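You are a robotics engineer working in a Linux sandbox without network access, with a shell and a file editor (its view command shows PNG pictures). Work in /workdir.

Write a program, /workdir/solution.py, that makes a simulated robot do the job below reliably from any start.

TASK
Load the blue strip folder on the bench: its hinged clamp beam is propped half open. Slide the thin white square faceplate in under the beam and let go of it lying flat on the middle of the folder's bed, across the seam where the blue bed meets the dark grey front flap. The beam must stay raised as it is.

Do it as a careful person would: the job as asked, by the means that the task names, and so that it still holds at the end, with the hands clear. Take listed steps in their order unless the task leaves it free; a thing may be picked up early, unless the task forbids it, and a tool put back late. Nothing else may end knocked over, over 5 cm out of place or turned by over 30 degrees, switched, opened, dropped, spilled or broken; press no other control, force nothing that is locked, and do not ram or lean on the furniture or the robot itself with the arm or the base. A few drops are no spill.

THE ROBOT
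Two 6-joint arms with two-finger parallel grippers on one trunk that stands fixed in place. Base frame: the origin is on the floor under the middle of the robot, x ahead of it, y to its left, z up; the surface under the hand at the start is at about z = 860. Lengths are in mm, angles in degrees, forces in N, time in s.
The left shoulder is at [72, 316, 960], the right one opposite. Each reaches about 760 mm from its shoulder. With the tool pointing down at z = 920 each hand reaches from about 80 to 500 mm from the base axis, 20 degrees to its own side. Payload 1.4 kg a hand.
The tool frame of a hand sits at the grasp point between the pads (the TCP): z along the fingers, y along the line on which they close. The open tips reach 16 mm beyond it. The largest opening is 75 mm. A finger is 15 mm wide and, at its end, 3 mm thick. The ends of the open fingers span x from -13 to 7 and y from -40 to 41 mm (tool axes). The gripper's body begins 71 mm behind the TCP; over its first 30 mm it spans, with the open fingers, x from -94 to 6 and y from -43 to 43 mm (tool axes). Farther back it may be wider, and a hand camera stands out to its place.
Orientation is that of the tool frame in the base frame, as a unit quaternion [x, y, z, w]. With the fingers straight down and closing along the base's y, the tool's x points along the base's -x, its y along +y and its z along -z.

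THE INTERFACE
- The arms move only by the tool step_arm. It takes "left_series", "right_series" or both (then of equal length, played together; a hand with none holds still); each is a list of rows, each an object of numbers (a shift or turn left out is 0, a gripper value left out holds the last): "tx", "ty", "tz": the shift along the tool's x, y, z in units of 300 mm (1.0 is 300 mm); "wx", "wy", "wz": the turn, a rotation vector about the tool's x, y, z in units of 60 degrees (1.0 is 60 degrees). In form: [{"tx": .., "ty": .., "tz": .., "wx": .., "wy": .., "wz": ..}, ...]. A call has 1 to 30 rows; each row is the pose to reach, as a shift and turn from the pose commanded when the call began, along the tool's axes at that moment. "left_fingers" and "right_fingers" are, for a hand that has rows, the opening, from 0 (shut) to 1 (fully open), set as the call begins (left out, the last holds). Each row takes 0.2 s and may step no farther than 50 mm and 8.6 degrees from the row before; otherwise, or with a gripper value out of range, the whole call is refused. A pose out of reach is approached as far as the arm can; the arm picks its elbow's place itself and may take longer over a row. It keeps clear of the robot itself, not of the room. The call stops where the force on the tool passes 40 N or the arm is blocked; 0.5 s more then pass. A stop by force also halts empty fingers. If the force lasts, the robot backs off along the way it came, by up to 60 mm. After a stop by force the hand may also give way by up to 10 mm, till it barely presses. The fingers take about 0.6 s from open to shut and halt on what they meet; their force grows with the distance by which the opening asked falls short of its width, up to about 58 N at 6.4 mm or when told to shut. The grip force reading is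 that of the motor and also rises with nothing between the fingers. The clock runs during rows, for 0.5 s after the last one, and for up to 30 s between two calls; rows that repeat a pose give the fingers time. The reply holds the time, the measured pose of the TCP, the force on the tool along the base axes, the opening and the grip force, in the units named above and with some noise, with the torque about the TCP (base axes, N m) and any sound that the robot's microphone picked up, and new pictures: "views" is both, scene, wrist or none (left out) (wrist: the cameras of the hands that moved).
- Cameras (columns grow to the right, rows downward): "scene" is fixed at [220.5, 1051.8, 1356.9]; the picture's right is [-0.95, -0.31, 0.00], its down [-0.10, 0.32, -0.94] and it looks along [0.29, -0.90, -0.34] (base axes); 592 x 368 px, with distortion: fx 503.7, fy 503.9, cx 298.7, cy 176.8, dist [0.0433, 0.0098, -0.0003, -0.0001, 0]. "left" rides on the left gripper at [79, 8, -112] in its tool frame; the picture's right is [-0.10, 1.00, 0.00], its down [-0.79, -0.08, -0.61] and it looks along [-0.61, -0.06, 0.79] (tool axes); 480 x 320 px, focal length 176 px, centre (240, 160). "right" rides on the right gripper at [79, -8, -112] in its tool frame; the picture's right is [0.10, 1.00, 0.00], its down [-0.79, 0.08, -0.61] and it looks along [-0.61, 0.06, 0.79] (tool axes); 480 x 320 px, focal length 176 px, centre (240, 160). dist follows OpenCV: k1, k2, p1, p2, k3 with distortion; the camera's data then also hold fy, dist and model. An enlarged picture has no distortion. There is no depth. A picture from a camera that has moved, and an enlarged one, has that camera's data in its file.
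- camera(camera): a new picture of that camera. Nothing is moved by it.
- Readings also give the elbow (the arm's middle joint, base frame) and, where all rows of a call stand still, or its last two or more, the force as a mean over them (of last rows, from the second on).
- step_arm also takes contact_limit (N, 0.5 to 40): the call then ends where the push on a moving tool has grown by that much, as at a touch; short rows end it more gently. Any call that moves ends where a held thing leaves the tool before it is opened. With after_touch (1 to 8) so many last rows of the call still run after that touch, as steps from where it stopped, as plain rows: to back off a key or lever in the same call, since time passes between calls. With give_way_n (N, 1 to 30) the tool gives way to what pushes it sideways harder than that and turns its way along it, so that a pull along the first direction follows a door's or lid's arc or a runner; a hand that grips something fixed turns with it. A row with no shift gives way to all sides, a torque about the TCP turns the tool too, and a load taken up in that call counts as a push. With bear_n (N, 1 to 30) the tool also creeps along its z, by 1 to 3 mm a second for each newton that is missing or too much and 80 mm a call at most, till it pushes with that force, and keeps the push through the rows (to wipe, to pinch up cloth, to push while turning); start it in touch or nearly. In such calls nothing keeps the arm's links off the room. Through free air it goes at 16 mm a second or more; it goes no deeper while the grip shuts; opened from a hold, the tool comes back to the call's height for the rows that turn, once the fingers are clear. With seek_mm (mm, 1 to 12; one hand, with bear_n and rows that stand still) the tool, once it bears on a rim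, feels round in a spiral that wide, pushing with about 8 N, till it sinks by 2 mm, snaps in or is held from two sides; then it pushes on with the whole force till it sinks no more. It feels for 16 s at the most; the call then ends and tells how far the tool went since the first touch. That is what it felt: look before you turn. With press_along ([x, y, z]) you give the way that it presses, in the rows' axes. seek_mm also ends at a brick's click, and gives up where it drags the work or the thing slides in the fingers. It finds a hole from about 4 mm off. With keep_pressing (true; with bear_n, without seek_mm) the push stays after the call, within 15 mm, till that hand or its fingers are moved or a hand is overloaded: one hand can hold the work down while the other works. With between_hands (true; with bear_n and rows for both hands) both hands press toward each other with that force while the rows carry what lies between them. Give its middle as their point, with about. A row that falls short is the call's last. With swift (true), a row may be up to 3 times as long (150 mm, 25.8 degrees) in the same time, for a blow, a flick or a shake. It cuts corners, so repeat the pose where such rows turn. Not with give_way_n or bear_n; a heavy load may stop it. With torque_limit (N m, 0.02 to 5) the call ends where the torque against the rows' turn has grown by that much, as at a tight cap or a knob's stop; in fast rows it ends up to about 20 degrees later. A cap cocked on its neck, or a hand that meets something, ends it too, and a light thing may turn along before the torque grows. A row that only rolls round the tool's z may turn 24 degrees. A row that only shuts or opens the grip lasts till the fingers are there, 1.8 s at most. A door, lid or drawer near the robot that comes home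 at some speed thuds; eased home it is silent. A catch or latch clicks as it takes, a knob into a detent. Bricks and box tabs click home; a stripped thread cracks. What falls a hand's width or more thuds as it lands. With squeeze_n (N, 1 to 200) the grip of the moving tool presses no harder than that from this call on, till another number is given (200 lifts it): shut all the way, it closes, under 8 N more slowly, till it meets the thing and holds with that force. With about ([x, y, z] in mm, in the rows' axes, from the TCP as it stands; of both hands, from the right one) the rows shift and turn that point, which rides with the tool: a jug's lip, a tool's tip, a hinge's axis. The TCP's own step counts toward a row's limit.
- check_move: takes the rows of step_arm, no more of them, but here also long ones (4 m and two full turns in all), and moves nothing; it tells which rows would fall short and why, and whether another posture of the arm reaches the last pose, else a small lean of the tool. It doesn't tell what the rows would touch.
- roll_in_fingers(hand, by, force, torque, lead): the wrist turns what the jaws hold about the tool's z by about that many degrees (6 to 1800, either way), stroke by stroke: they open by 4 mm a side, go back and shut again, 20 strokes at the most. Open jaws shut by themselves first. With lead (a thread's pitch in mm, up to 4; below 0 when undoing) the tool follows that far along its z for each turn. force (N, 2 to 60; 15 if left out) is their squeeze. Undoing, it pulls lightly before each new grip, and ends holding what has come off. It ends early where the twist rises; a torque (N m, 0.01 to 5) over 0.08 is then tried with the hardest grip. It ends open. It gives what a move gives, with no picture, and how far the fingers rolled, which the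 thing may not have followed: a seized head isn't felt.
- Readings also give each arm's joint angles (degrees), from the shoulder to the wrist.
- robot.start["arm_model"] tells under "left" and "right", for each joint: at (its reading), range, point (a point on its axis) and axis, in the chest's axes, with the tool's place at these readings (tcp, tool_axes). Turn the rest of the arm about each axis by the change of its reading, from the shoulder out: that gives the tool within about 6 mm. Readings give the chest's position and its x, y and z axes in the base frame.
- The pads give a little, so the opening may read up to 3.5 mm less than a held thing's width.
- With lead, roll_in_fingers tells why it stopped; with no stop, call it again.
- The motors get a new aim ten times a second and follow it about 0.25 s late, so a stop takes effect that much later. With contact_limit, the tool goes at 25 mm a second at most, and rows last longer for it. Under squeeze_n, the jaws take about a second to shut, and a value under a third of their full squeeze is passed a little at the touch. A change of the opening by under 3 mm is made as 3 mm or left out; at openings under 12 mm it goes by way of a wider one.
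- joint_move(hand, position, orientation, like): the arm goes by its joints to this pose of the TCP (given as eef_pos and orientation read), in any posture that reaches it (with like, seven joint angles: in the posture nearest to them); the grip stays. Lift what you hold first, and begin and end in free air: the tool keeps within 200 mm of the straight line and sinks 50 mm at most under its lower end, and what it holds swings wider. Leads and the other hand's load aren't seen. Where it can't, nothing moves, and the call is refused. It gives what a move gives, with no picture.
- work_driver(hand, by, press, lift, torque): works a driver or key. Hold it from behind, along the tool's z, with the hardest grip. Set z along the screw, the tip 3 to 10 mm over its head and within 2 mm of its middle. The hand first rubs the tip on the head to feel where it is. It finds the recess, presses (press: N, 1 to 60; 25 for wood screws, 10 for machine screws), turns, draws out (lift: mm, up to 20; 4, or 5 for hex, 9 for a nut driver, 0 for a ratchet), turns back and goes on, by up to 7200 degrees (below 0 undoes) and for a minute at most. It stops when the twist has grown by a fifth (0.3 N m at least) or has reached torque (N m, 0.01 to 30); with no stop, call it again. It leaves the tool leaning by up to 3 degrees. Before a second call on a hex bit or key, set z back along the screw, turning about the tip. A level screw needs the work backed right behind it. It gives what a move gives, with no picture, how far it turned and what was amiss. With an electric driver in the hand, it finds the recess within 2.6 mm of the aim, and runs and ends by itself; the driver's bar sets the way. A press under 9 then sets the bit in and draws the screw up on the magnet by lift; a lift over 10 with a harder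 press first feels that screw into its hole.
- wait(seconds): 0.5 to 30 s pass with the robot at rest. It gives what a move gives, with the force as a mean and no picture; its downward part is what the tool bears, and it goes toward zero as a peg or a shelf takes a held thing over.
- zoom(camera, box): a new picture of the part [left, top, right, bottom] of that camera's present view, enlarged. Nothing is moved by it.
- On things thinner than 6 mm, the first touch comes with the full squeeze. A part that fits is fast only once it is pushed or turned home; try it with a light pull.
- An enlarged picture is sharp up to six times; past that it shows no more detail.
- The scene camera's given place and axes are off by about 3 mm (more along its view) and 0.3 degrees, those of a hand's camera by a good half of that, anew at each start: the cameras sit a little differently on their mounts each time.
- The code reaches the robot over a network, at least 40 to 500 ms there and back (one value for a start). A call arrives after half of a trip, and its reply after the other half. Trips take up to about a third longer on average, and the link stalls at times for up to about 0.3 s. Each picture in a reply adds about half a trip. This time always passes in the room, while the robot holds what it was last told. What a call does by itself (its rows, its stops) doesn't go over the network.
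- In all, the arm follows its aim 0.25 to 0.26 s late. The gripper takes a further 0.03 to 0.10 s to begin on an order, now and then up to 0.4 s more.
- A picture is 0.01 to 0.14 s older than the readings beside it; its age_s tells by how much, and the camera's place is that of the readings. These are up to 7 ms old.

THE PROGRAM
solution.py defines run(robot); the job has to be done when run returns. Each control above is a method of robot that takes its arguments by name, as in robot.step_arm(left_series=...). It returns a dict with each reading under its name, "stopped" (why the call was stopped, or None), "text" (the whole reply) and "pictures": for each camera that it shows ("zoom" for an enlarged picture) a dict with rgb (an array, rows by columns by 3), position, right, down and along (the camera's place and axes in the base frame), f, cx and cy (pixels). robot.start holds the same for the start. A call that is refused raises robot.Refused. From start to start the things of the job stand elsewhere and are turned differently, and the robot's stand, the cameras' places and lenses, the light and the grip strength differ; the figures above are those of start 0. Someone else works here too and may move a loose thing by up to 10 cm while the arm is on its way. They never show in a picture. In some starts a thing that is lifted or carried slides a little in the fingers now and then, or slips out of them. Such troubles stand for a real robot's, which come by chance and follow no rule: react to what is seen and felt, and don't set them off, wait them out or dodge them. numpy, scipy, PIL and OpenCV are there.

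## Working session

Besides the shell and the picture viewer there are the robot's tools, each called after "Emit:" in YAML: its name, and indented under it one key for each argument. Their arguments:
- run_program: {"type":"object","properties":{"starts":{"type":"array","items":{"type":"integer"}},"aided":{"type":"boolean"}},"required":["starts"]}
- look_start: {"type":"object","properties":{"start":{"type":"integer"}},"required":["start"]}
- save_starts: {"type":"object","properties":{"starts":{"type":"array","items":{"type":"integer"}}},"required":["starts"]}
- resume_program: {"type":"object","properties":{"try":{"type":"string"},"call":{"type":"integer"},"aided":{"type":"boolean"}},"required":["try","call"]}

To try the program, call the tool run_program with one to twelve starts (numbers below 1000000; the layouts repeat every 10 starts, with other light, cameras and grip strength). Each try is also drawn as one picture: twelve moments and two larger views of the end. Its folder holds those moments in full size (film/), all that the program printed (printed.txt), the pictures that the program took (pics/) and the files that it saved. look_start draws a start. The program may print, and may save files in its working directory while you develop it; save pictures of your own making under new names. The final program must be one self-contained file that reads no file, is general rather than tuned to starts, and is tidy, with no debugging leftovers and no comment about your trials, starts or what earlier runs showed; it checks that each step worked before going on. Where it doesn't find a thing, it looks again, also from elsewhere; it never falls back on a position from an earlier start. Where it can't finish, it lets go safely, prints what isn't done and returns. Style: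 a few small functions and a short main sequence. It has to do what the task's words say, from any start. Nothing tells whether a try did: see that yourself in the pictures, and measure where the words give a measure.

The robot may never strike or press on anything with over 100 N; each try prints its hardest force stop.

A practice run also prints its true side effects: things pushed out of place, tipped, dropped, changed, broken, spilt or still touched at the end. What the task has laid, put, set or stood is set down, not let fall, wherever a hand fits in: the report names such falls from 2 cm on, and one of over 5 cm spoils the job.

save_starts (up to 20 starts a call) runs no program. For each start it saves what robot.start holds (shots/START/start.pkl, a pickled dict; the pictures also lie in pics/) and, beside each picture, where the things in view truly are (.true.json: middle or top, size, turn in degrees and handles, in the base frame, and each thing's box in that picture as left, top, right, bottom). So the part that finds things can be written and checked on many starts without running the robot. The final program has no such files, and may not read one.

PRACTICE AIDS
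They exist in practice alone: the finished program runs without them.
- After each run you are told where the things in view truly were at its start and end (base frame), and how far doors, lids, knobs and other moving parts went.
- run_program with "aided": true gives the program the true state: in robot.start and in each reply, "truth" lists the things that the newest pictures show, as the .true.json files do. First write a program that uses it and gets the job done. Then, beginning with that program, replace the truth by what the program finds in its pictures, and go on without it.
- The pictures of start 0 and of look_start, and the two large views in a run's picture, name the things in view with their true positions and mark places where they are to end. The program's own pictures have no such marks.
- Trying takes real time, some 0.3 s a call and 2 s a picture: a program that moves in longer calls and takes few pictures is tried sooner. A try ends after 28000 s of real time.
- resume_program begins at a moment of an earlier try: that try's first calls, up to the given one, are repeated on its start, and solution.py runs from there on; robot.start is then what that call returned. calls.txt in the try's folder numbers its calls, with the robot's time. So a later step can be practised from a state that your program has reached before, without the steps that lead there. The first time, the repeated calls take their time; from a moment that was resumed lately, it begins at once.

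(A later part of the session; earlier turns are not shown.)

```bash
cd /workdir && cat main.py
```

```text
"""Lay the white faceplate on the strip folder's bed, across the seam, under the raised beam.

The plate is wider than the jaws, so it is pinched by its faces where it overhangs its packer.
The arm's readings are some degrees off, so every approach is steered by fitting the outlines of
the plate and the folder in the hand camera. Poses are 4x4 matrices, in mm and degrees.
"""
import cv2
import numpy as np
from scipy import ndimage
from scipy.optimize import least_squares
from scipy.spatial.transform import Rotation

# The plate's frame: middle of its underside, x away from the side that is gripped.
PLATE, PLATE_TOP = np.array([82.0, 82.0, 7.0]), 9.0
PACKER = np.array([40.0, 120.0, 35.0])
HALF = PLATE[0] / 2
# The folder's frame: middle of the seam, x from the flap toward the beam's hinge, z up.
FLAP_FRONT, FLAP_BACK, FLAP_SIDE, BED_BACK, BED_HEIGHT = -85.0, -5.0, 109.5, 126.0, 120.0
HANDLE_FRONT, HANDLE_SIDE, HANDLE_Z, HANDLE_RADIUS = -200.0, 70.0, -7.5, 6.6
GUIDE_SIDE, GUIDE_TOP = 27.0, 1.5
# The robot: the left shoulder in the base frame, the wrist and the fingers in the tool's.
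SHOULDER, WRIST = np.array([72.0, 316.0, 960.0]), np.array([-44.0, 0.0, -220.0])
TIP, TIP_THICKNESS, FULL_OPENING = 16.0, 3.0, 75.0

PICK_PITCH, PICK_OPENING, MOST_SKEW = 15.0, 34.0, 12.0
LAY_PITCH, LAY_OPENING = 25.0, 40.0
DRAG_PITCH, DRAG_PRESS, DRAG_SLACK = 36.0, 18.0, 4.0
CENTRED, SQUARE, ATTEMPTS = 5.0, 6.0, 5
LOOSE = [40, 40, 40, 6, 6, 10]


class Failed(Exception):
    """A step did not work."""


# ---------------------------------------------------------------- geometry

def pose(at=(0, 0, 0), turn=(0, 0, 0)):
    matrix = np.eye(4)
    matrix[:3, :3] = Rotation.from_rotvec(turn, degrees=True).as_matrix()
    matrix[:3, 3] = at
    return matrix


def apply(matrix, points):
    return np.asarray(points, float) @ matrix[:3, :3].T + matrix[:3, 3]


def inv(matrix):
    return np.linalg.inv(matrix)


def turn_of(matrix):
    return Rotation.from_matrix(matrix[:3, :3]).as_rotvec(degrees=True)


def yaw_of(matrix):
    return np.degrees(np.arctan2(matrix[1, 0], matrix[0, 0]))


def tilt_of(matrix):
    return np.degrees(np.arccos(np.clip(matrix[2, 2], -1, 1)))


def length(vector):
    return float(np.linalg.norm(vector))


def unit(vectors):
    return vectors / np.linalg.norm(vectors, axis=-1, keepdims=True)


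def corners(half):
    return np.array([[x, y, z] for x in (-1, 1) for y in (-1, 1) for z in (-1, 1)]) * half


# ---------------------------------------------------------------- pictures

class View:
    """A picture with its camera's pose (x right, y down, z ahead) and colour contrast maps."""

    def __init__(self, picture, camera):
        self.camera, self.eye = camera, camera[:3, 3]
        self.f, self.centre = picture["f"], np.array([picture["cx"], picture["cy"]])
        smooth = cv2.GaussianBlur(picture["rgb"].astype(np.float32), (0, 0), 0.6)
        r, g, b = np.moveaxis(np.log(smooth + 12), 2, 0)
        self.maps = {"white": np.minimum(r, b), "light": (r + g + b) / 3, "red": r - g,
                     "grey": g - r, "blue": b - r, "tan": 2 * (g - b)}
        self.hidden = np.zeros(r.shape, np.uint8)

    def project(self, points):
        local = apply(inv(self.camera), points)
        return self.centre + self.f * local[..., :2] / np.maximum(local[..., 2:], 1)

    def on_level(self, pixels, z):
        """Where the rays of these pixels meet the horizontal plane at height z."""
        rays = np.c_[(pixels - self.centre) / self.f, np.ones(len(pixels))] @ self.camera[:3, :3].T
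        return self.eye + rays * (z - self.eye[2]) / np.minimum(rays[:, 2:], -1e-3)

    def hide(self, points):
        """Leave what lies behind this convex body out of all fits."""
        cv2.fillConvexPoly(self.hidden, cv2.convexHull(self.project(points).astype(np.int32)), 1)

    def shows(self, pixels):
        spots = pixels.T[::-1] - 0.5
        return ndimage.map_coordinates(self.hidden, spots, order=0, cval=1) == 0


def edge(a, b, outward, colour, count, radius=0.0, ridge=0):
    """A model edge: the colour falls off outward, or it is a bright (1) or dark (-1) line."""
    a, b = np.asarray(a, float), np.asarray(b, float)
    points = a + np.outer((np.arange(count) + 0.5) / count, b - a)
    return points, unit(b - a), np.asarray(outward, float), colour, radius, ridge


def box_outline(size, radius, colour, eye):
    """The edges that bound a rounded box, standing on its origin, as seen from the eye."""
    middle, half = np.array([0, 0, size[2] / 2]), size / 2 - radius
    edges = []
    for axis in range(3):
        along, u, v = np.roll(np.eye(3), -axis, 0)
        for a, b in ((u, v), (u, -v), (-u, v), (-u, -v)):
            centre = middle + (a + b) * half
            if ((eye - centre) @ a > radius) != ((eye - centre) @ b > radius):
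                count = max(4, int(size[axis] / 4))
                edges.append(edge(centre - along * half, centre + along * half, a + b, colour, count, radius))
    return edges


def plate_edges(eye):
    return box_outline(PLATE, 2.5, "white", eye)


def packer_edges(eye):
    return box_outline(PACKER, 2.0, "tan", eye)


def handle_bars(bend=0.0):
    front, side, z = HANDLE_FRONT, HANDLE_SIDE, HANDLE_Z
    arms = [[[FLAP_FRONT - 5, y, z], [front + bend, y, z]] for y in (-side, side)]
    return np.array(arms + [[[front, bend - side, z], [front, side - bend, z]]])


def folder_edges(eye):
    edges = [edge([FLAP_FRONT, -105, 0], [FLAP_FRONT, 105, 0], [-1, 0, 0], "light", 24, ridge=1),
             edge([FLAP_BACK, -100, 0], [FLAP_BACK, 100, 0], [-1, 0, 0], "blue", 24),
             edge([BED_BACK, -70, 0], [BED_BACK, 90, 0], [1, 0, 0], "blue", 12)]
    for side in (-1, 1):
        y = side * GUIDE_SIDE
        edges.append(edge([14, y, GUIDE_TOP / 2], [62, y, GUIDE_TOP / 2], [0, 1, 0], "light", 10, ridge=-1))
        y = side * FLAP_SIDE
        if side * eye[1] < FLAP_SIDE:
            edges.append(edge([FLAP_FRONT + 4, y, 0], [-45, y, 0], [0, side, 0], "grey", 6))
        for a, b in handle_bars(bend=22):
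            edges.append(edge(a, b, side * np.cross(a - eye, b - a), "red", 12, HANDLE_RADIUS))
    return edges


def match_edge(view, place, model_edge, reach):
    """Search across a model edge: its points, the pixels found, their normals and contrasts."""
    points, tangent, outward, colour, radius, ridge = model_edge
    across = unit(np.cross(points - apply(inv(place), view.eye), tangent))
    across *= np.sign(across @ outward)[:, None]
    points = points + radius * across
    pixels, ahead, aside = (view.project(apply(place, points + d)) for d in (0, tangent, across))
    along = unit(ahead - pixels + 1e-9)
    normal = along[:, ::-1] * [1, -1]
    normal *= np.sign(np.sum(normal * (aside - pixels), 1))[:, None]
    steps = np.arange(-reach - 3, reach + 3.01, 0.5)
    grid = (pixels[:, None, None] + steps[:, None, None] * normal[:, None, None]
            + np.arange(-1.5, 2)[:, None] * along[:, None, None] - 0.5)
    profile = ndimage.map_coordinates(view.maps[colour], [grid[..., 1], grid[..., 0]], order=1, mode="nearest")
    if ridge:
        width = 1.5 if ridge > 0 else max(1.5, view.f / 90)
        contrast = -3 * ridge * width ** 2 * ndimage.gaussian_filter1d(profile.mean(2), width, order=2)
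    else:
        contrast = -8 * ndimage.gaussian_filter1d(profile.mean(2), 1.5, order=1)
    left, mid, right = contrast[:, :-2], contrast[:, 1:-1], contrast[:, 2:]
    score = (np.minimum(mid, 0.3) + 0.1 * mid) * np.exp(-0.5 * (steps[1:-1] / reach) ** 2)
    score[(mid < left) | (mid < right)] = -1
    best = np.arange(len(points)), score.argmax(1)
    fraction = (left - right)[best] / np.minimum((left + right - 2 * mid)[best], -1e-9)
    found = pixels + (steps[1:-1][best[1]] + 0.25 * np.clip(fraction, -2, 2))[:, None] * normal
    shown = view.shows(pixels)
    return points[shown], found[shown], normal[shown], (score[best] * view.shows(found))[shown]


def fit(view, edges_of, guess, spread, reach=10.0):
    """Fit a model to the picture: its pose, and the share of its outline that was found there.

    spread: how far the guess may be off, in mm along and in degrees about its own axes.
    """
    place, stiffness = guess, np.diag(1 / np.square(spread))
    for reach in np.geomspace(max(reach * view.f / 176, 3), 3, 5):
        found = [match_edge(view, place, e, reach) for e in edges_of(apply(inv(place), view.eye))]
        points, pixels, normals, contrast = (np.concatenate(column) for column in zip(*found))
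        for _ in range(6):
            miss = np.sum((view.project(apply(place, points)) - pixels) * normals, 1)
            to_camera = inv(view.camera) @ place
            local = apply(to_camera, points)
            slope = np.c_[normals, -np.sum(normals * local[:, :2], 1) / local[:, 2]]
            slope = view.f / local[:, 2:] * slope @ to_camera[:3, :3]
            jacobian = np.c_[slope, np.radians(np.cross(points, slope))]
            weighted = jacobian.T * (contrast > 0.04) / (1 + (5 * miss / reach) ** 2) * (3 / reach) ** 2
            drift = inv(guess) @ place
            pull = weighted @ miss + stiffness @ np.r_[drift[:3, 3], turn_of(drift)]
            step = -np.linalg.solve(weighted @ jacobian + stiffness, pull)
            place = place @ pose(step[:3], step[3:])
    return place, np.sum((contrast > 0.04) & (np.abs(miss) < 1.2)) / max(len(miss), 40)


def best_fit(view, edges_of, guesses, spread, needed, reach=10.0):
    """The best fit from several guesses, or None if too little of its outline is there."""
    fits = [fit(view, edges_of, guess, spread, reach) for guess in guesses]
    place, share = max(fits, key=lambda result: result[1], default=(None, 0))
    return place if share >= needed else None


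def folder_guesses(view, bench):
    """Poses that lay the folder's handle loop over the largest red patch."""
    red = (view.maps["red"] > 0.75 + np.percentile(view.maps["red"], 25)) & (view.hidden == 0)
    labels, count = ndimage.label(red)
    if not count:
        return []
    patch = np.argwhere(labels == np.bincount(labels[red]).argmax())[:, ::-1] + 0.5
    seen = view.on_level(patch[::len(patch) // 200 + 1], bench + BED_HEIGHT + HANDLE_Z)[:, :2]
    loop = np.concatenate([np.linspace(a, b, 60) for a, b in handle_bars()])
    ranked = []
    for yaw in range(-80, 81, 20):
        place = pose([0, 0, bench + BED_HEIGHT], [0, 0, yaw])
        place[:2, 3] = seen.mean(0) - apply(place, loop).mean(0)[:2]
        for _ in range(25):
            model = apply(place, loop)[:, :2]
            gaps = np.linalg.norm(seen[:, None] - model, axis=2)
            nearest = model[gaps.argmin(1)]
            a, b = (nearest - nearest.mean(0)) @ [1, 1j], (seen - seen.mean(0)) @ [1, 1j]
            turn = pose([*seen.mean(0), 0], [0, 0, np.angle(np.vdot(a, b), deg=True)])
            place = turn @ pose([*-nearest.mean(0), 0]) @ place
        ranked.append((gaps.min(1).mean() + 0.3 * gaps.min(0).mean(), place))
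    place = min(ranked, key=lambda entry: entry[0])[1]
    pivot = pose(loop.mean(0))
    return [place @ pivot @ pose(turn=[x, y, 0]) @ inv(pivot) for x in (-4, 0, 4) for y in (-4, 0, 4)]


def plate_guesses(view, bench):
    """Poses of the pale patches that are, seen from above, squares of the plate's size."""
    white, guesses = view.maps["white"], []
    for level in np.arange(white.max() - 0.08, np.median(white), -0.06):
        patches = cv2.morphologyEx((white > level).astype(np.uint8), cv2.MORPH_OPEN, np.ones((3, 3)))
        for contour in cv2.findContours(patches, cv2.RETR_LIST, cv2.CHAIN_APPROX_NONE)[0]:
            if len(contour) < 40:
                continue
            flat = view.on_level(contour[:, 0] + 0.5, bench)[:, :2].astype(np.float32)
            centre, sides, yaw = cv2.minAreaRect(flat)
            if min(sides) < 0.65 * max(sides) + 1 or cv2.contourArea(flat) < 0.8 * np.prod(sides):
                continue
            scale = (PLATE[0] + 4) / np.mean(sides)
            at = view.eye + scale * (np.r_[centre, bench] - view.eye) - [0, 0, PLATE[2] / 2]
            if -50 < at[2] - bench < BED_HEIGHT + 50 and all(length(at - g[:3, 3]) > 6 for g in guesses):
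                guesses.append(pose(at, [0, 0, (yaw + 45) % 90 - 45]))
    return guesses


# ---------------------------------------------------------------- the arm

class Hand:
    """One arm, steered in a frame that is kept level by what its camera sees."""

    def __init__(self, robot, name):
        self.robot, self.name = robot, name
        self.side = 1 if name == "left" else -1
        self.sag, self.picked_at = np.eye(4), None
        self.take(robot.start)
        self.home, self.bench = self.reading, self.reading[2, 3] - 25
        self.lens = robot.start["pictures"][name]
        axes = np.eye(4)
        axes[:3] = np.transpose([self.lens[key] for key in ("right", "down", "along", "position")])
        self.mount = inv(self.reading) @ axes

    def take(self, reply):
        turn = Rotation.from_quat(reply[f"{self.name}_orientation"]).as_rotvec(degrees=True)
        self.reading = pose(reply[f"{self.name}_eef_pos"], turn)
        self.opening = reply[f"{self.name}_grip_width"]

    @staticmethod
    def about_wrist(tool, turn):
        wrist = apply(tool, WRIST)
        return pose(wrist) @ turn @ pose(-wrist)

    @property
    def tool(self):
        return self.about_wrist(self.reading, self.sag) @ self.reading

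    @property
    def holds_plate(self):
        return PLATE_TOP / 2 < self.opening < PLATE_TOP + 5

    def level_by(self, place):
        """Put the tilt of a thing that stands level down to the wrist; gives the thing's pose."""
        turn = pose(turn=Rotation.align_vectors([[0, 0, 1]], [place[:3, 2]])[0].as_rotvec(degrees=True))
        self.sag = turn @ self.sag
        return self.about_wrist(self.reading, turn) @ place

    def aim(self, at=(0, 0, 0), pitch=0.0, rolled=True):
        """The tool pointing along x and down by pitch; rolled, one finger is above the other."""
        return pose(at, [0, 90 + pitch, 0]) @ pose(turn=[0, 0, 90 * self.side * rolled])

    def heading_to(self, place):
        """The yaw, in a thing's own frame, at which the arm reaches it most easily."""
        x, y, _ = -apply(inv(place), SHOULDER * [1, self.side, 1])
        return np.degrees(np.arctan2(y, x))

    def step(self, target, speed=30.0, opening=None, rest=0):
        """One straight move toward a pose; speed is in mm a row."""
        change = inv(self.reading) @ self.about_wrist(target, inv(self.sag)) @ target
        shift, turn = change[:3, 3], turn_of(change)
        count = int(np.clip(np.ceil(max(length(shift) / speed, length(turn) / 6)), 1, 30 - rest))
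        whole = np.r_[shift / 300, turn / 60]
        rows = [dict(zip(("tx", "ty", "tz", "wx", "wy", "wz"), (whole * min(1, i / count)).tolist()))
                for i in range(1, count + rest + 1)]
        arguments = {f"{self.name}_series": rows}
        if opening is not None:
            arguments[f"{self.name}_fingers"] = opening / FULL_OPENING
        reply = self.robot.step_arm(**arguments)
        self.take(reply)
        if reply["stopped"]:
            raise Failed(f"the arm stopped: {reply['stopped']}")

    def go(self, target, within=12.0, **how):
        """Move to a pose, and make up for the soft joints till the hand is that near."""
        for _ in range(4):
            self.step(target, **how)
            miss, how = inv(self.tool) @ target, {}
            if length(miss[:3, 3]) < within and length(turn_of(miss)) < max(1.2, within / 3):
                return
        if length(miss[:3, 3]) > within + 8:
            raise Failed("a pose is out of reach")

    def shift(self, by, **how):
        self.step(pose(by) @ self.tool, **how)

    def grip(self, opening):
        self.step(self.tool, opening=opening, rest=2)

    def look(self, at=None, radius=100.0):
        """A picture from the hand; enlarged round a point, if one is given."""
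        camera = self.tool @ self.mount
        if at is None:
            picture = self.robot.camera(camera=self.name)["pictures"][self.name]
        else:
            size = np.array(self.lens["rgb"].shape[1::-1])
            half = np.minimum(size / 2, size / size[0] * radius * self.lens["f"] / length(at - camera[:3, 3]))
            middle = np.clip(View(self.lens, camera).project(at), half, size - half)
            box = np.r_[middle - half, middle + half].round().astype(int).tolist()
            picture = self.robot.zoom(camera=self.name, box=box)["pictures"]["zoom"]
        view = View(picture, camera)
        inner = self.opening / 2
        finger = np.array([[8, inner, 17], [8, inner + 4, 17], [-10, inner, 17],
                           [7, inner + 30, -60], [7, inner + 4, -60], [-90, inner + 4, -65]])
        for part in (finger, finger * [1, -1, 1], corners([50, 48, 25]) + [-42, 0, -85]):
            view.hide(apply(self.tool, part))
        return view


# ---------------------------------------------------------------- looking

def plate_corners(plate, margin):
    return apply(plate, corners(PLATE / 2 + margin) + [0, 0, PLATE[2] / 2])


def see_folder(hand, guess=None, plate=None):
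    """The folder's pose, or None. What the plate hides of it is left out."""
    view = hand.look()
    if plate is not None:
        view.hide(plate_corners(plate, 3))
    guesses = [] if guess is None else [guess]
    folder = best_fit(view, folder_edges, guesses, [8, 8, 8, 2, 2, 2], 0.7, reach=6)
    if folder is None:
        folder = best_fit(view, folder_edges, folder_guesses(view, hand.bench), LOOSE, 0.6)
    return None if folder is None else hand.level_by(folder)


def find_plate(view, bench):
    return best_fit(view, plate_edges, plate_guesses(view, bench), LOOSE, 0.8, reach=5)


def survey(hand):
    """Look over the bench, from several places if need be: folder and plate, or None."""
    folder = plate = None
    if hand.tool[2, 3] < hand.bench + 100:
        hand.shift([0, 0, 100], opening=0)
    for x, y, yaw, pitch in ((380, 280, 0, 55), (400, 300, -20, 70), (380, 160, -25, 60), (380, 380, 20, 55)):
        place = pose([x, hand.side * y, hand.bench + 270], [0, 0, hand.side * yaw])
        hand.go(place @ hand.aim(pitch=pitch, rolled=False), opening=0)
        if folder is None:
            folder = see_folder(hand)
        if plate is None:
            plate = find_plate(hand.look(), hand.bench)
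        if folder is not None and plate is not None:
            return folder, plate
    return None


def overhang(view, plate):
    """How far the plate's near side, where the finger goes under it, overhangs the packer."""
    view.hide(plate_corners(plate, 1))
    guesses = [plate @ pose([0, 0, -PACKER[2]], [0, 0, yaw]) @ pose([x, 0, 0])
               for yaw in (0, -15, 15) for x in (-10, 0, 10)]
    packer = best_fit(view, packer_edges, guesses, [15, 30, 0.5, 0.2, 0.2, 15], 0.4)
    if packer is None:
        raise Failed("the plate does not lie on its packer")
    edge_ends = apply(inv(packer) @ plate, [[-HALF, -8, 0], [-HALF, 8, 0]])
    return -PACKER[0] / 2 - edge_ends[:, 0].max()


def see_held(hand, grip):
    """The held plate's pose in the tool's frame. The camera sees it edge-on, so it is found
    from the bearings of three corners: the two ends of a bright band and a step in its shade."""
    jaws = hand.tool @ inv(hand.aim())
    view = hand.look(apply(jaws, [15, 0, 0]), 130)
    eye = apply(inv(jaws), view.eye)[:2] @ [1, 1j]
    scan = np.arange(-54, 1, 0.1)
    rays = eye + 150 * np.exp(1j * hand.side * np.radians(scan))
    fan = np.stack(np.broadcast_arrays(rays.real, rays.imag, np.arange(-3.5, 5)[:, None]), -1)
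    spots = np.moveaxis(view.project(apply(jaws, fan)), 2, 0)[::-1] - 0.5
    band = np.sort(ndimage.map_coordinates(view.maps["white"], spots, order=1, mode="nearest"), 0)[-4:].mean(0)
    rise = ndimage.gaussian_filter1d(np.maximum(band, band.max() - 1), 2.5, order=1)
    far_end = scan[np.argmin(rise * (scan > -29))]
    shade = scan[np.argmin(rise * (scan > -29) * (scan < far_end - 1.5))]
    near_end = scan[np.argmax(rise * (scan < -39))]
    marks = (HALF - 0.6) * np.array([[1, hand.side, 0], [-1, hand.side, 0], [-1, -hand.side, 0]])

    def slid(slip):
        return grip @ pose([*slip[:2], 0], [0, 0, slip[2]])

    def misses(slip):
        bearings = np.angle(apply(hand.aim() @ slid(slip), marks)[:, :2] @ [1, 1j] - eye, deg=True)
        return np.r_[(hand.side * bearings - [far_end, shade, near_end]) / 0.15, slip / 10]

    slip = least_squares(misses, np.zeros(3)).x
    return slid(slip) if np.abs(slip).max() < 30 else grip


def see_laid(hand, folder):
    """Step back and look at the bed: the folder's pose, and the plate's in the folder's frame."""
    for at, pitch in (([-135, 0, 105], 35), ([-170, 20, 140], 35), ([-150, -30, 120], 40)):
        hand.go(folder @ hand.aim(np.multiply(at, [1, hand.side, 1]), pitch))
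        seen = see_folder(hand, folder, folder)
        plate = None if seen is None else find_plate(hand.look(seen[:3, 3], 130), hand.bench)
        if plate is not None:
            return seen, inv(seen) @ plate
    raise Failed("the plate is not to be seen on the folder")


def lies_on_bed(off):
    return abs(off[2, 3] - GUIDE_TOP) < 14 and tilt_of(off) < 7 and np.abs(off[:2, 3]).max() < FLAP_SIDE - HALF


# ---------------------------------------------------------------- the steps

def choose_hand(hands):
    """The hand on whose side the work stands."""
    for hand in hands:
        found = survey(hand)
        if found is not None and hand.side * sum(place[1, 3] for place in found) > 0:
            return hand
        hand.go(pose([0, 0, 150]) @ hand.home)
    return hands[0]


def pick(hand, plate, skew):
    """Pinch the plate's overhang and lift it; gives the plate's pose in the tool's frame.

    skew: how far the fingers point askew across the plate, for reach where it is to be laid.
    """
    def tips_at(x, z, pitch=PICK_PITCH):
        return pose([x - HALF, 0, z], [0, pitch, 0]) @ pose(turn=[0, 0, skew]) @ hand.aim([-TIP, 0, 0])

    hand.go(plate @ tips_at(-50, 83, pitch=25), opening=PICK_OPENING)
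    view = hand.look(plate[:3, 3], 130)
    plate = find_plate(view, hand.bench)
    if plate is None:
        raise Failed("the plate is no longer where it was")
    depth = min(overhang(view, plate), 27)
    if depth < 12:
        raise Failed("there is no room for a finger under the plate")
    plate = hand.level_by(plate)
    for x, z in ((-26, 41), (-12, 3)):
        hand.go(plate @ tips_at(x, z), within=3)
        plate = best_fit(hand.look(plate[:3, 3]), plate_edges, [plate], [3, 3, 3, 0.3, 0.3, 0.5], 0.5, reach=4)
        if plate is None:
            raise Failed("the plate is no longer where it was")
    for x, z, within in ((2, 3, 3), (depth + 3, 3, 1.5), (depth + 3, 15, 3)):
        hand.go(plate @ tips_at(x, z), within=within, speed=8)
    hand.grip(0)
    hand.picked_at = hand.reading
    hand.shift([0, 0, 50], speed=15)
    if not hand.holds_plate:
        raise Failed("the plate is not in the fingers")
    return inv(tips_at(depth - 7, PLATE_TOP / 2, pitch=0))


def carry(hand, folder, grip):
    """Bring the plate up and round to the front of the folder, then in over the flap."""
    def bring(x, y, z, **how):
        hand.go(folder @ hand.aim([x, y, z], LAY_PITCH), **how)
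        if not hand.holds_plate:
            raise Failed("the plate slipped out of the fingers")

    bring(-160, (inv(folder) @ hand.tool)[1, 3], 100)
    for x, z in ((-190, 130), (-165, 100), (-215, 160)):
        bring(x, 0, z)
        seen = see_folder(hand, plate=hand.tool @ grip)
        if seen is not None:
            break
    else:
        raise Failed("the folder was lost from sight")
    folder = seen
    bring(-85, 0, 68, within=5)
    seen = see_folder(hand, folder, hand.tool @ grip)
    return folder if seen is None else seen, see_held(hand, grip)


def lay(hand, folder, grip):
    """Set the far edge on the bed, let the near edge down on the lower finger, and draw it out."""
    leaning = pose([HALF - 3, 0, GUIDE_TOP + 1], [0, LAY_PITCH, 0]) @ pose([-HALF, 0, 0])
    hand.go(folder @ pose([0, 0, 8]) @ leaning @ inv(grip), within=3, speed=15)
    hand.go(folder @ leaning @ inv(grip), within=2, speed=5)
    hand.grip(LAY_OPENING)
    tip = apply(inv(folder) @ hand.tool, [0, -hand.side * (LAY_OPENING / 2 + TIP_THICKNESS), TIP])
    down = pose([0, 0, 2 - tip[2]]) @ hand.tool
    hand.go(down, within=3, speed=5)
    hand.go(pose(-35 * folder[:3, 0]) @ down, speed=6)


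def drag(hand, folder, off):
    """Press the shut fingertips lightly on the plate and slide it toward the middle."""
    spot, turn = np.r_[off[:2, 3], 0], np.clip(-1.5 * yaw_of(off), -16, 16)
    slide = -spot * (1 + DRAG_SLACK / max(length(spot), DRAG_SLACK))
    above = folder @ pose(spot + [0, 0, PLATE_TOP + 9], [0, 0, hand.heading_to(folder) - turn / 2])
    tips = hand.aim(pitch=DRAG_PITCH) @ pose([0, 0, -TIP])
    hand.go(above @ pose([0, 0, 20]) @ tips, opening=0)
    hand.go(above @ tips, within=3, speed=10)
    hand.shift([0, 0, -5 - DRAG_PRESS], speed=5)
    hand.go(pose(folder[:3, :3] @ slide) @ above @ pose(turn=[0, 0, turn]) @ inv(above) @ hand.tool, 2.5, speed=3)
    hand.shift([0, 0, 30 + DRAG_PRESS], speed=10)


def centre(hand, folder):
    """Check that the plate lies flat and square on the middle of the seam; slide it there if not."""
    for drags_left in (3, 2, 1, 0):
        folder, off = see_laid(hand, folder)
        if not lies_on_bed(off):
            raise Failed("the plate does not lie flat on the bed")
        if length(off[:2, 3]) < CENTRED and abs(yaw_of(off)) < SQUARE:
            break
        if drags_left:
            drag(hand, folder, off)
    hand.go(folder @ hand.aim([-220, 0, 160], LAY_PITCH))
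    return off


def let_go(hand):
    """Draw the hand back and up; a plate that it still holds goes back where it was picked up."""
    def back_and_up():
        hand.shift(-50 * hand.tool[:3, 2], speed=15)
        hand.shift([0, 0, max(0, hand.bench + 230 - hand.tool[2, 3])])

    if hand.holds_plate and hand.picked_at is not None:
        hand.sag = np.eye(4)
        back_and_up()
        hand.go(pose([-50, 0, hand.tool[2, 3] - hand.picked_at[2, 3]]) @ hand.picked_at)
        hand.go(pose([0, 0, 30]) @ hand.picked_at, within=3)
        hand.go(hand.picked_at, within=3, speed=5)
        hand.grip(PICK_OPENING)
        hand.shift([0, 0, -12], speed=5)
    back_and_up()


def load_folder(hand):
    """The whole job, from wherever the plate is; gives the plate's pose in the folder's frame."""
    found = survey(hand)
    if found is None:
        raise Failed("the folder or the plate was not found")
    folder, plate = found
    if not lies_on_bed(inv(folder) @ plate):
        grip = pick(hand, plate, np.clip(hand.heading_to(folder), -MOST_SKEW, MOST_SKEW))
        folder, grip = carry(hand, folder, grip)
        lay(hand, folder, grip)
    return centre(hand, folder)


def run(robot):
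    try:
        hand = choose_hand([Hand(robot, "left"), Hand(robot, "right")])
        for _ in range(ATTEMPTS):
            try:
                off = load_folder(hand)
            except (Failed, robot.Refused) as trouble:
                print(f"Starting over: {trouble}.")
                let_go(hand)
                continue
            print(f"The plate lies on the bed, {length(off[:2, 3]):.0f} mm from the middle of the seam "
                  f"and {abs(yaw_of(off)):.0f} degrees from square.")
            return
        print("Not done: the plate is not known to lie on the folder's bed.")
    except (Failed, robot.Refused) as trouble:
        print(f"Not done: the plate is not known to lie on the folder's bed ({trouble}).")
```

```bash
cd /workdir && cat exp.py dev.py br.sh tr.sh; ls runs | tail -30; ./br.sh runs/010*
```

```text
_S = dict(pick=0, fine=0, held=0, rng=None)
_pick, _bf, _sh, _lay = pick, best_fit, see_held, lay
def pick(hand, plate, skew):
    if _S["rng"] is None: _S["rng"] = np.random.default_rng(int(hand.lens["rgb"].sum()))
    _S["pick"] += 1
    if _S["pick"] == 1:
        a = _S["rng"].uniform(-.6, 3.7); d = 100 * np.array([np.cos(a), np.sin(a), 0]); note("FAULT moved", d)
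        plate = plate @ pose(d)
    return _pick(hand, plate, skew)
def best_fit(view, edges_of, guesses, spread, needed, reach=10.0):
    p = _bf(view, edges_of, guesses, spread, needed, reach)
    if spread[0] == 3 and p is not None:
        _S["fine"] += 1
        if _S["fine"] == 2: note("FAULT miss"); p = p @ pose([-30, 0, 0])
        if _S["fine"] == 6:
            r = _S["rng"]; o = pose([-41 - 3, r.uniform(-15, 15), 0], [0, 0, r.uniform(-14, 14)]) @ pose([41, 0, 0])
            note("FAULT twist", inv(o)); p = p @ o
    return p
def see_held(hand, grip):
    _S["held"] += 1
    if _S["held"] == 1: raise Failed("FAULT abort")
    return _sh(hand, grip)
def lay(hand, folder, grip):
    r = _S["rng"]; o = pose([r.uniform(-12, 10), r.uniform(-16, 16), 0], [0, 0, r.uniform(-10, 10)])
    note("FAULT offset", o)
    return _lay(hand, folder @ o, grip)


# ================================================================ development wrapper
import pickle as _pickle, traceback as _tb, time as _time
np.set_printoptions(precision=1, suppress=True, linewidth=170)
_LOG, _OUT = [], []
def _say(*a):
    _OUT.append(' '.join(str(x) for x in a))
def _fmt(T):
    return f'{T[:3, 3]} rot {turn_of(T)}'
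def note(tag, *a):
    if tag.endswith('_edges'):
        view, edges_of, place, share, guesses = a
        _say(f'  fit {tag} share {share:.2f} of {len(guesses)} guesses', '' if place is None else _fmt(place) + ' drift ' + _fmt(inv(guesses[0]) @ place))
        if _LOG: _LOG[-1].setdefault('fits', []).append(dict(tag=tag, place=place, share=share, guesses=guesses, camera=view.camera, hidden=np.packbits(view.hidden)))
    elif tag == 'go':
        _OUT[-1] += f' | miss {a[0]} {a[1]}'
    else:
        _say(' ', tag, *[_fmt(x) if getattr(x, 'shape', None) == (4, 4) else x for x in a])
class _Spy:
    def __init__(s, robot):
        s.robot, s.start, s.Refused, s.n, s.last = robot, robot.start, robot.Refused, 0, robot.start
    def __getattr__(s, name):
        def call(**kw):
            r = getattr(s.robot, name)(**kw); s.n += 1
            if 'left_eef_pos' in r:
                s.last = r
                h = 'right' if 'right_series' in kw else 'left'
                _say(f"#{s.n} {name} t {r['clock']} p {r[h+'_eef_pos']} w {r[h+'_grip_width']} f {r[h+'_force']} q {np.array(r[h+'_joint angles']).round()}", r['stopped'] or '')
                extra = [l for l in r['text'].splitlines() if not l.startswith(('left_', 'right_', 'clock', 'chest'))]
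                extra = [l for l in extra if 'joints allow' not in l]
                if extra: _say('     TEXT', extra)
            for cam, pic in (r.get('pictures') or {}).items():
                t = r.get('truth') or []
                t = {o['name']: o for o in (t if isinstance(t, list) else t['things'])}
                _LOG.append(dict(tag=f'{s.n}', pic=pic, truth=t, last={k: v for k, v in s.last.items() if k not in ('pictures', 'truth', 'arm_model')}))
                o, g, k = t.get('blank faceplate'), t.get('folder bed'), t.get('rough packer')
                _say(f'#{s.n} {name}', *([] if not o else ['TRUE', o['centre'], o['yaw'], o['tilt'], 'rel', np.subtract(o['centre'], g['top']) if g else '', 'packer', k and k['centre']]))
            return r
        return call
_best_fit, _step, _see_held, _see_laid, _overhang = best_fit, Hand.step, see_held, see_laid, overhang
def best_fit(view, edges_of, guesses, spread, needed, reach=10.0):
    if not guesses: return None
    place, share = max([fit(view, edges_of, g, spread, reach) for g in guesses], key=lambda r: r[1])
    note(edges_of.__name__, view, edges_of, place, share, guesses)
    return place if share >= needed else None
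def _logged_step(self, target, **how):
    _step(self, target, **how); m = inv(self.tool) @ target; note("go", m[:3, 3], turn_of(m))
Hand.step = _logged_step
def see_held(hand, grip):
    g = _see_held(hand, grip); note("slip", inv(grip) @ g); return g
def see_laid(hand, folder):
    r = _see_laid(hand, folder); note("laid", r[1]); return r
def overhang(view, plate):
    r = _overhang(view, plate); note("overhang", round(r, 1)); return r
_run = run
def run(robot):
    t0 = _time.process_time()
    try:
        _run(_Spy(robot))
    except Exception:
        _say(_tb.format_exc()); print(_tb.format_exc()[-300:])
    _pickle.dump(_LOG, open('log.pkl', 'wb'))
    open('trace.txt', 'w').write('\n'.join(_OUT) + '\n')
#!/bin/bash
for r in "$@"; do echo -n "$(basename $r): "; awk '/^  fit/{printf "%s%s ", substr($2,1,2), $4} /^  (overhang|slip|laid|FAULT)/{gsub(/ +/," "); printf "{%s} ", $0} /TEXT|Failed|Error/{printf "\n   !! %s\n", substr($0,1,200)} /step_arm/{ if (match($0,/ w [0-9.]+/)) {w=substr($0,RSTART+3,RLENGTH-3)+0; if (w>4 && w<14 && (w-l>.4||l-w>.4)) printf "w%s ", w; l=w}}' $r/trace.txt; echo; done
#!/bin/bash
# tr.sh run from [to]
awk -v a="#$2 " -v b="#${3:-999} " 'index($0,a)==1{p=1} index($0,b)==1{p=0} p' runs/$1/trace.txt | grep -v "^ *File\|^ *[~^]\|Traceback" | sed -e 's/step_arm //; s/ packer.*//; s/  */ /g; s/\[ /[/g; s/\. / /g; s/drift.*//' | cut -c1-${W:-260}
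005_start2
005_start4
005_start5
005_start7
005_start9
006_start10
006_start11
006_start12
006_start14
006_start6
006_start8
007_start10
008_start15
008_start16
008_start18
008_start19
009_start1020
009_start10910
009_start2131
009_start3242
009_start4354
009_start5465
009_start6576
009_start7687
009_start8798
009_start9809
010_start20
010_start21
010_start22
010_start27
010_start20: fo1.00 pl1.00 fo0.99 pl1.00 { FAULT moved [-70.1 71.4 0. ]} pl0.91 pa0.91 { overhang 20.4} pl0.44 fo0.98 pl1.00 pl0.91 pa0.95 { overhang 20.2} pl0.95 pl0.75 { FAULT miss} fo0.99 pl1.00 pl0.91 pa0.98 { overhang 20.3} pl0.94 pl0.80 w7.8 fo0.96 fo1.00 fo0.98 pl1.00 pl0.91 pa0.97 { overhang 17.4} pl0.94 pl0.76 { FAULT twist [ 1.8 10.7 0. ] rot [0. 0. 9.4]} w7.6 fo0.95 fo1.00 { slip [7.5 7.6 0. ] rot [-0. -0. 7.8]} { FAULT offset [9. 5. 0.] rot [ 0. 0. -6.4]} fo0.99 pl0.99 { laid [-4.1 5.8 1.9] rot [-0.1 -2.1 -6.5]} fo1.00 pl1.00 { laid [0.8 4.7 2.5] rot [-0.4 -2.2 -6.9]} fo1.00 pl1.00 { laid [-0.2 2.1 2.4] rot [-0.5 -2.2 -7. ]} fo1.00 pl1.00 { laid [0.5 2.4 2.5] rot [-0.5 -2.2 -6.9]} 
010_start21: fo0.97 pl1.00 fo0.97 pl1.00 { FAULT moved [ 7.1 99.8 0. ]} fo0.96 pl1.00 pl0.95 pa0.98 { overhang 19.8} pl1.00 pl0.75 { FAULT miss} fo0.96 pl1.00 pl0.91 pa0.92 { overhang 19.9} pl1.00 pl0.68 w8 fo1.00 fo1.00 fo0.96 pl1.00 pl0.91 pa0.96 { overhang 17.4} pl1.00 pl0.64 { FAULT twist [3.2 4.4 0. ] rot [ 0. 0. 13.1]} w7.9 fo0.99 fo1.00 { slip [ 7.4 -0.2 0. ] rot [-0. -0. 11.4]} { FAULT offset [-2.9 7.1 0. ] rot [0. 0. 3.6]} fo1.00 pl0.95 { laid [ 1.7 10.1 3. ] rot [-0.5 -2.2 1.5]} fo0.97 pl0.95 { laid [4.2 3. 3.2] rot [-0.6 -2.3 0.6]} fo1.00 pl0.95 { laid [3.8 2.9 3.3] rot [-0.6 -2.3 0.4]} 
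010_start22: fo0.97 pl1.00 fo0.99 pl1.00 { FAULT moved [-83. 55.8 0. ]} pl0.91 pa0.78 { overhang 21.3} pl0.99 pl0.73 { FAULT miss} fo0.97 pl1.00 pl0.91 pa0.88 { overhang 20.6} pl0.95 pl0.69 w8.1 fo0.96 fo0.98 fo0.99 pl1.00 pl0.91 pa0.85 { overhang 14.5} pl1.00 pl0.66 { FAULT twist [ 3.8 -1.3 0. ] rot [ 0. 0. -12.5]} fo0.97 pl1.00 pl0.91 pa0.84 { overhang 10.6} fo0.98 pl1.00 pl0.91 pa0.91 { overhang 10.8} 
010_start27: fo0.98 pl1.00 fo0.98 pl1.00 { FAULT moved [ 97. -24.3 0. ]} fo0.97 pl1.00 pl0.91 pa0.81 { overhang 20.8} pl0.95 pl0.62 { FAULT miss} fo0.99 pl1.00 pl0.91 pa0.87 { overhang 20.5} pl0.95 pl0.75 w7.8 fo0.97 fo1.00 fo0.99 pl1.00 pl0.91 pa0.85 { overhang 16.3} pl0.95 pl0.74 { FAULT twist [ 4.4 -0.5 0. ] rot [ 0. 0. 13.7]} w7.6 fo0.95 fo1.00 { slip [ 8.1 -2.4 0. ] rot [ 0. -0. 12.]} { FAULT offset [ 6.1 -0.2 0. ] rot [0. 0. 2.1]} fo0.99 pl0.95 { laid [5.1 2.9 3.5] rot [-0.5 -2.1 1.4]} fo1.00 pl0.95 { laid [-0.7 1.9 3.3] rot [-0.6 -2.1 1.3]} 
```

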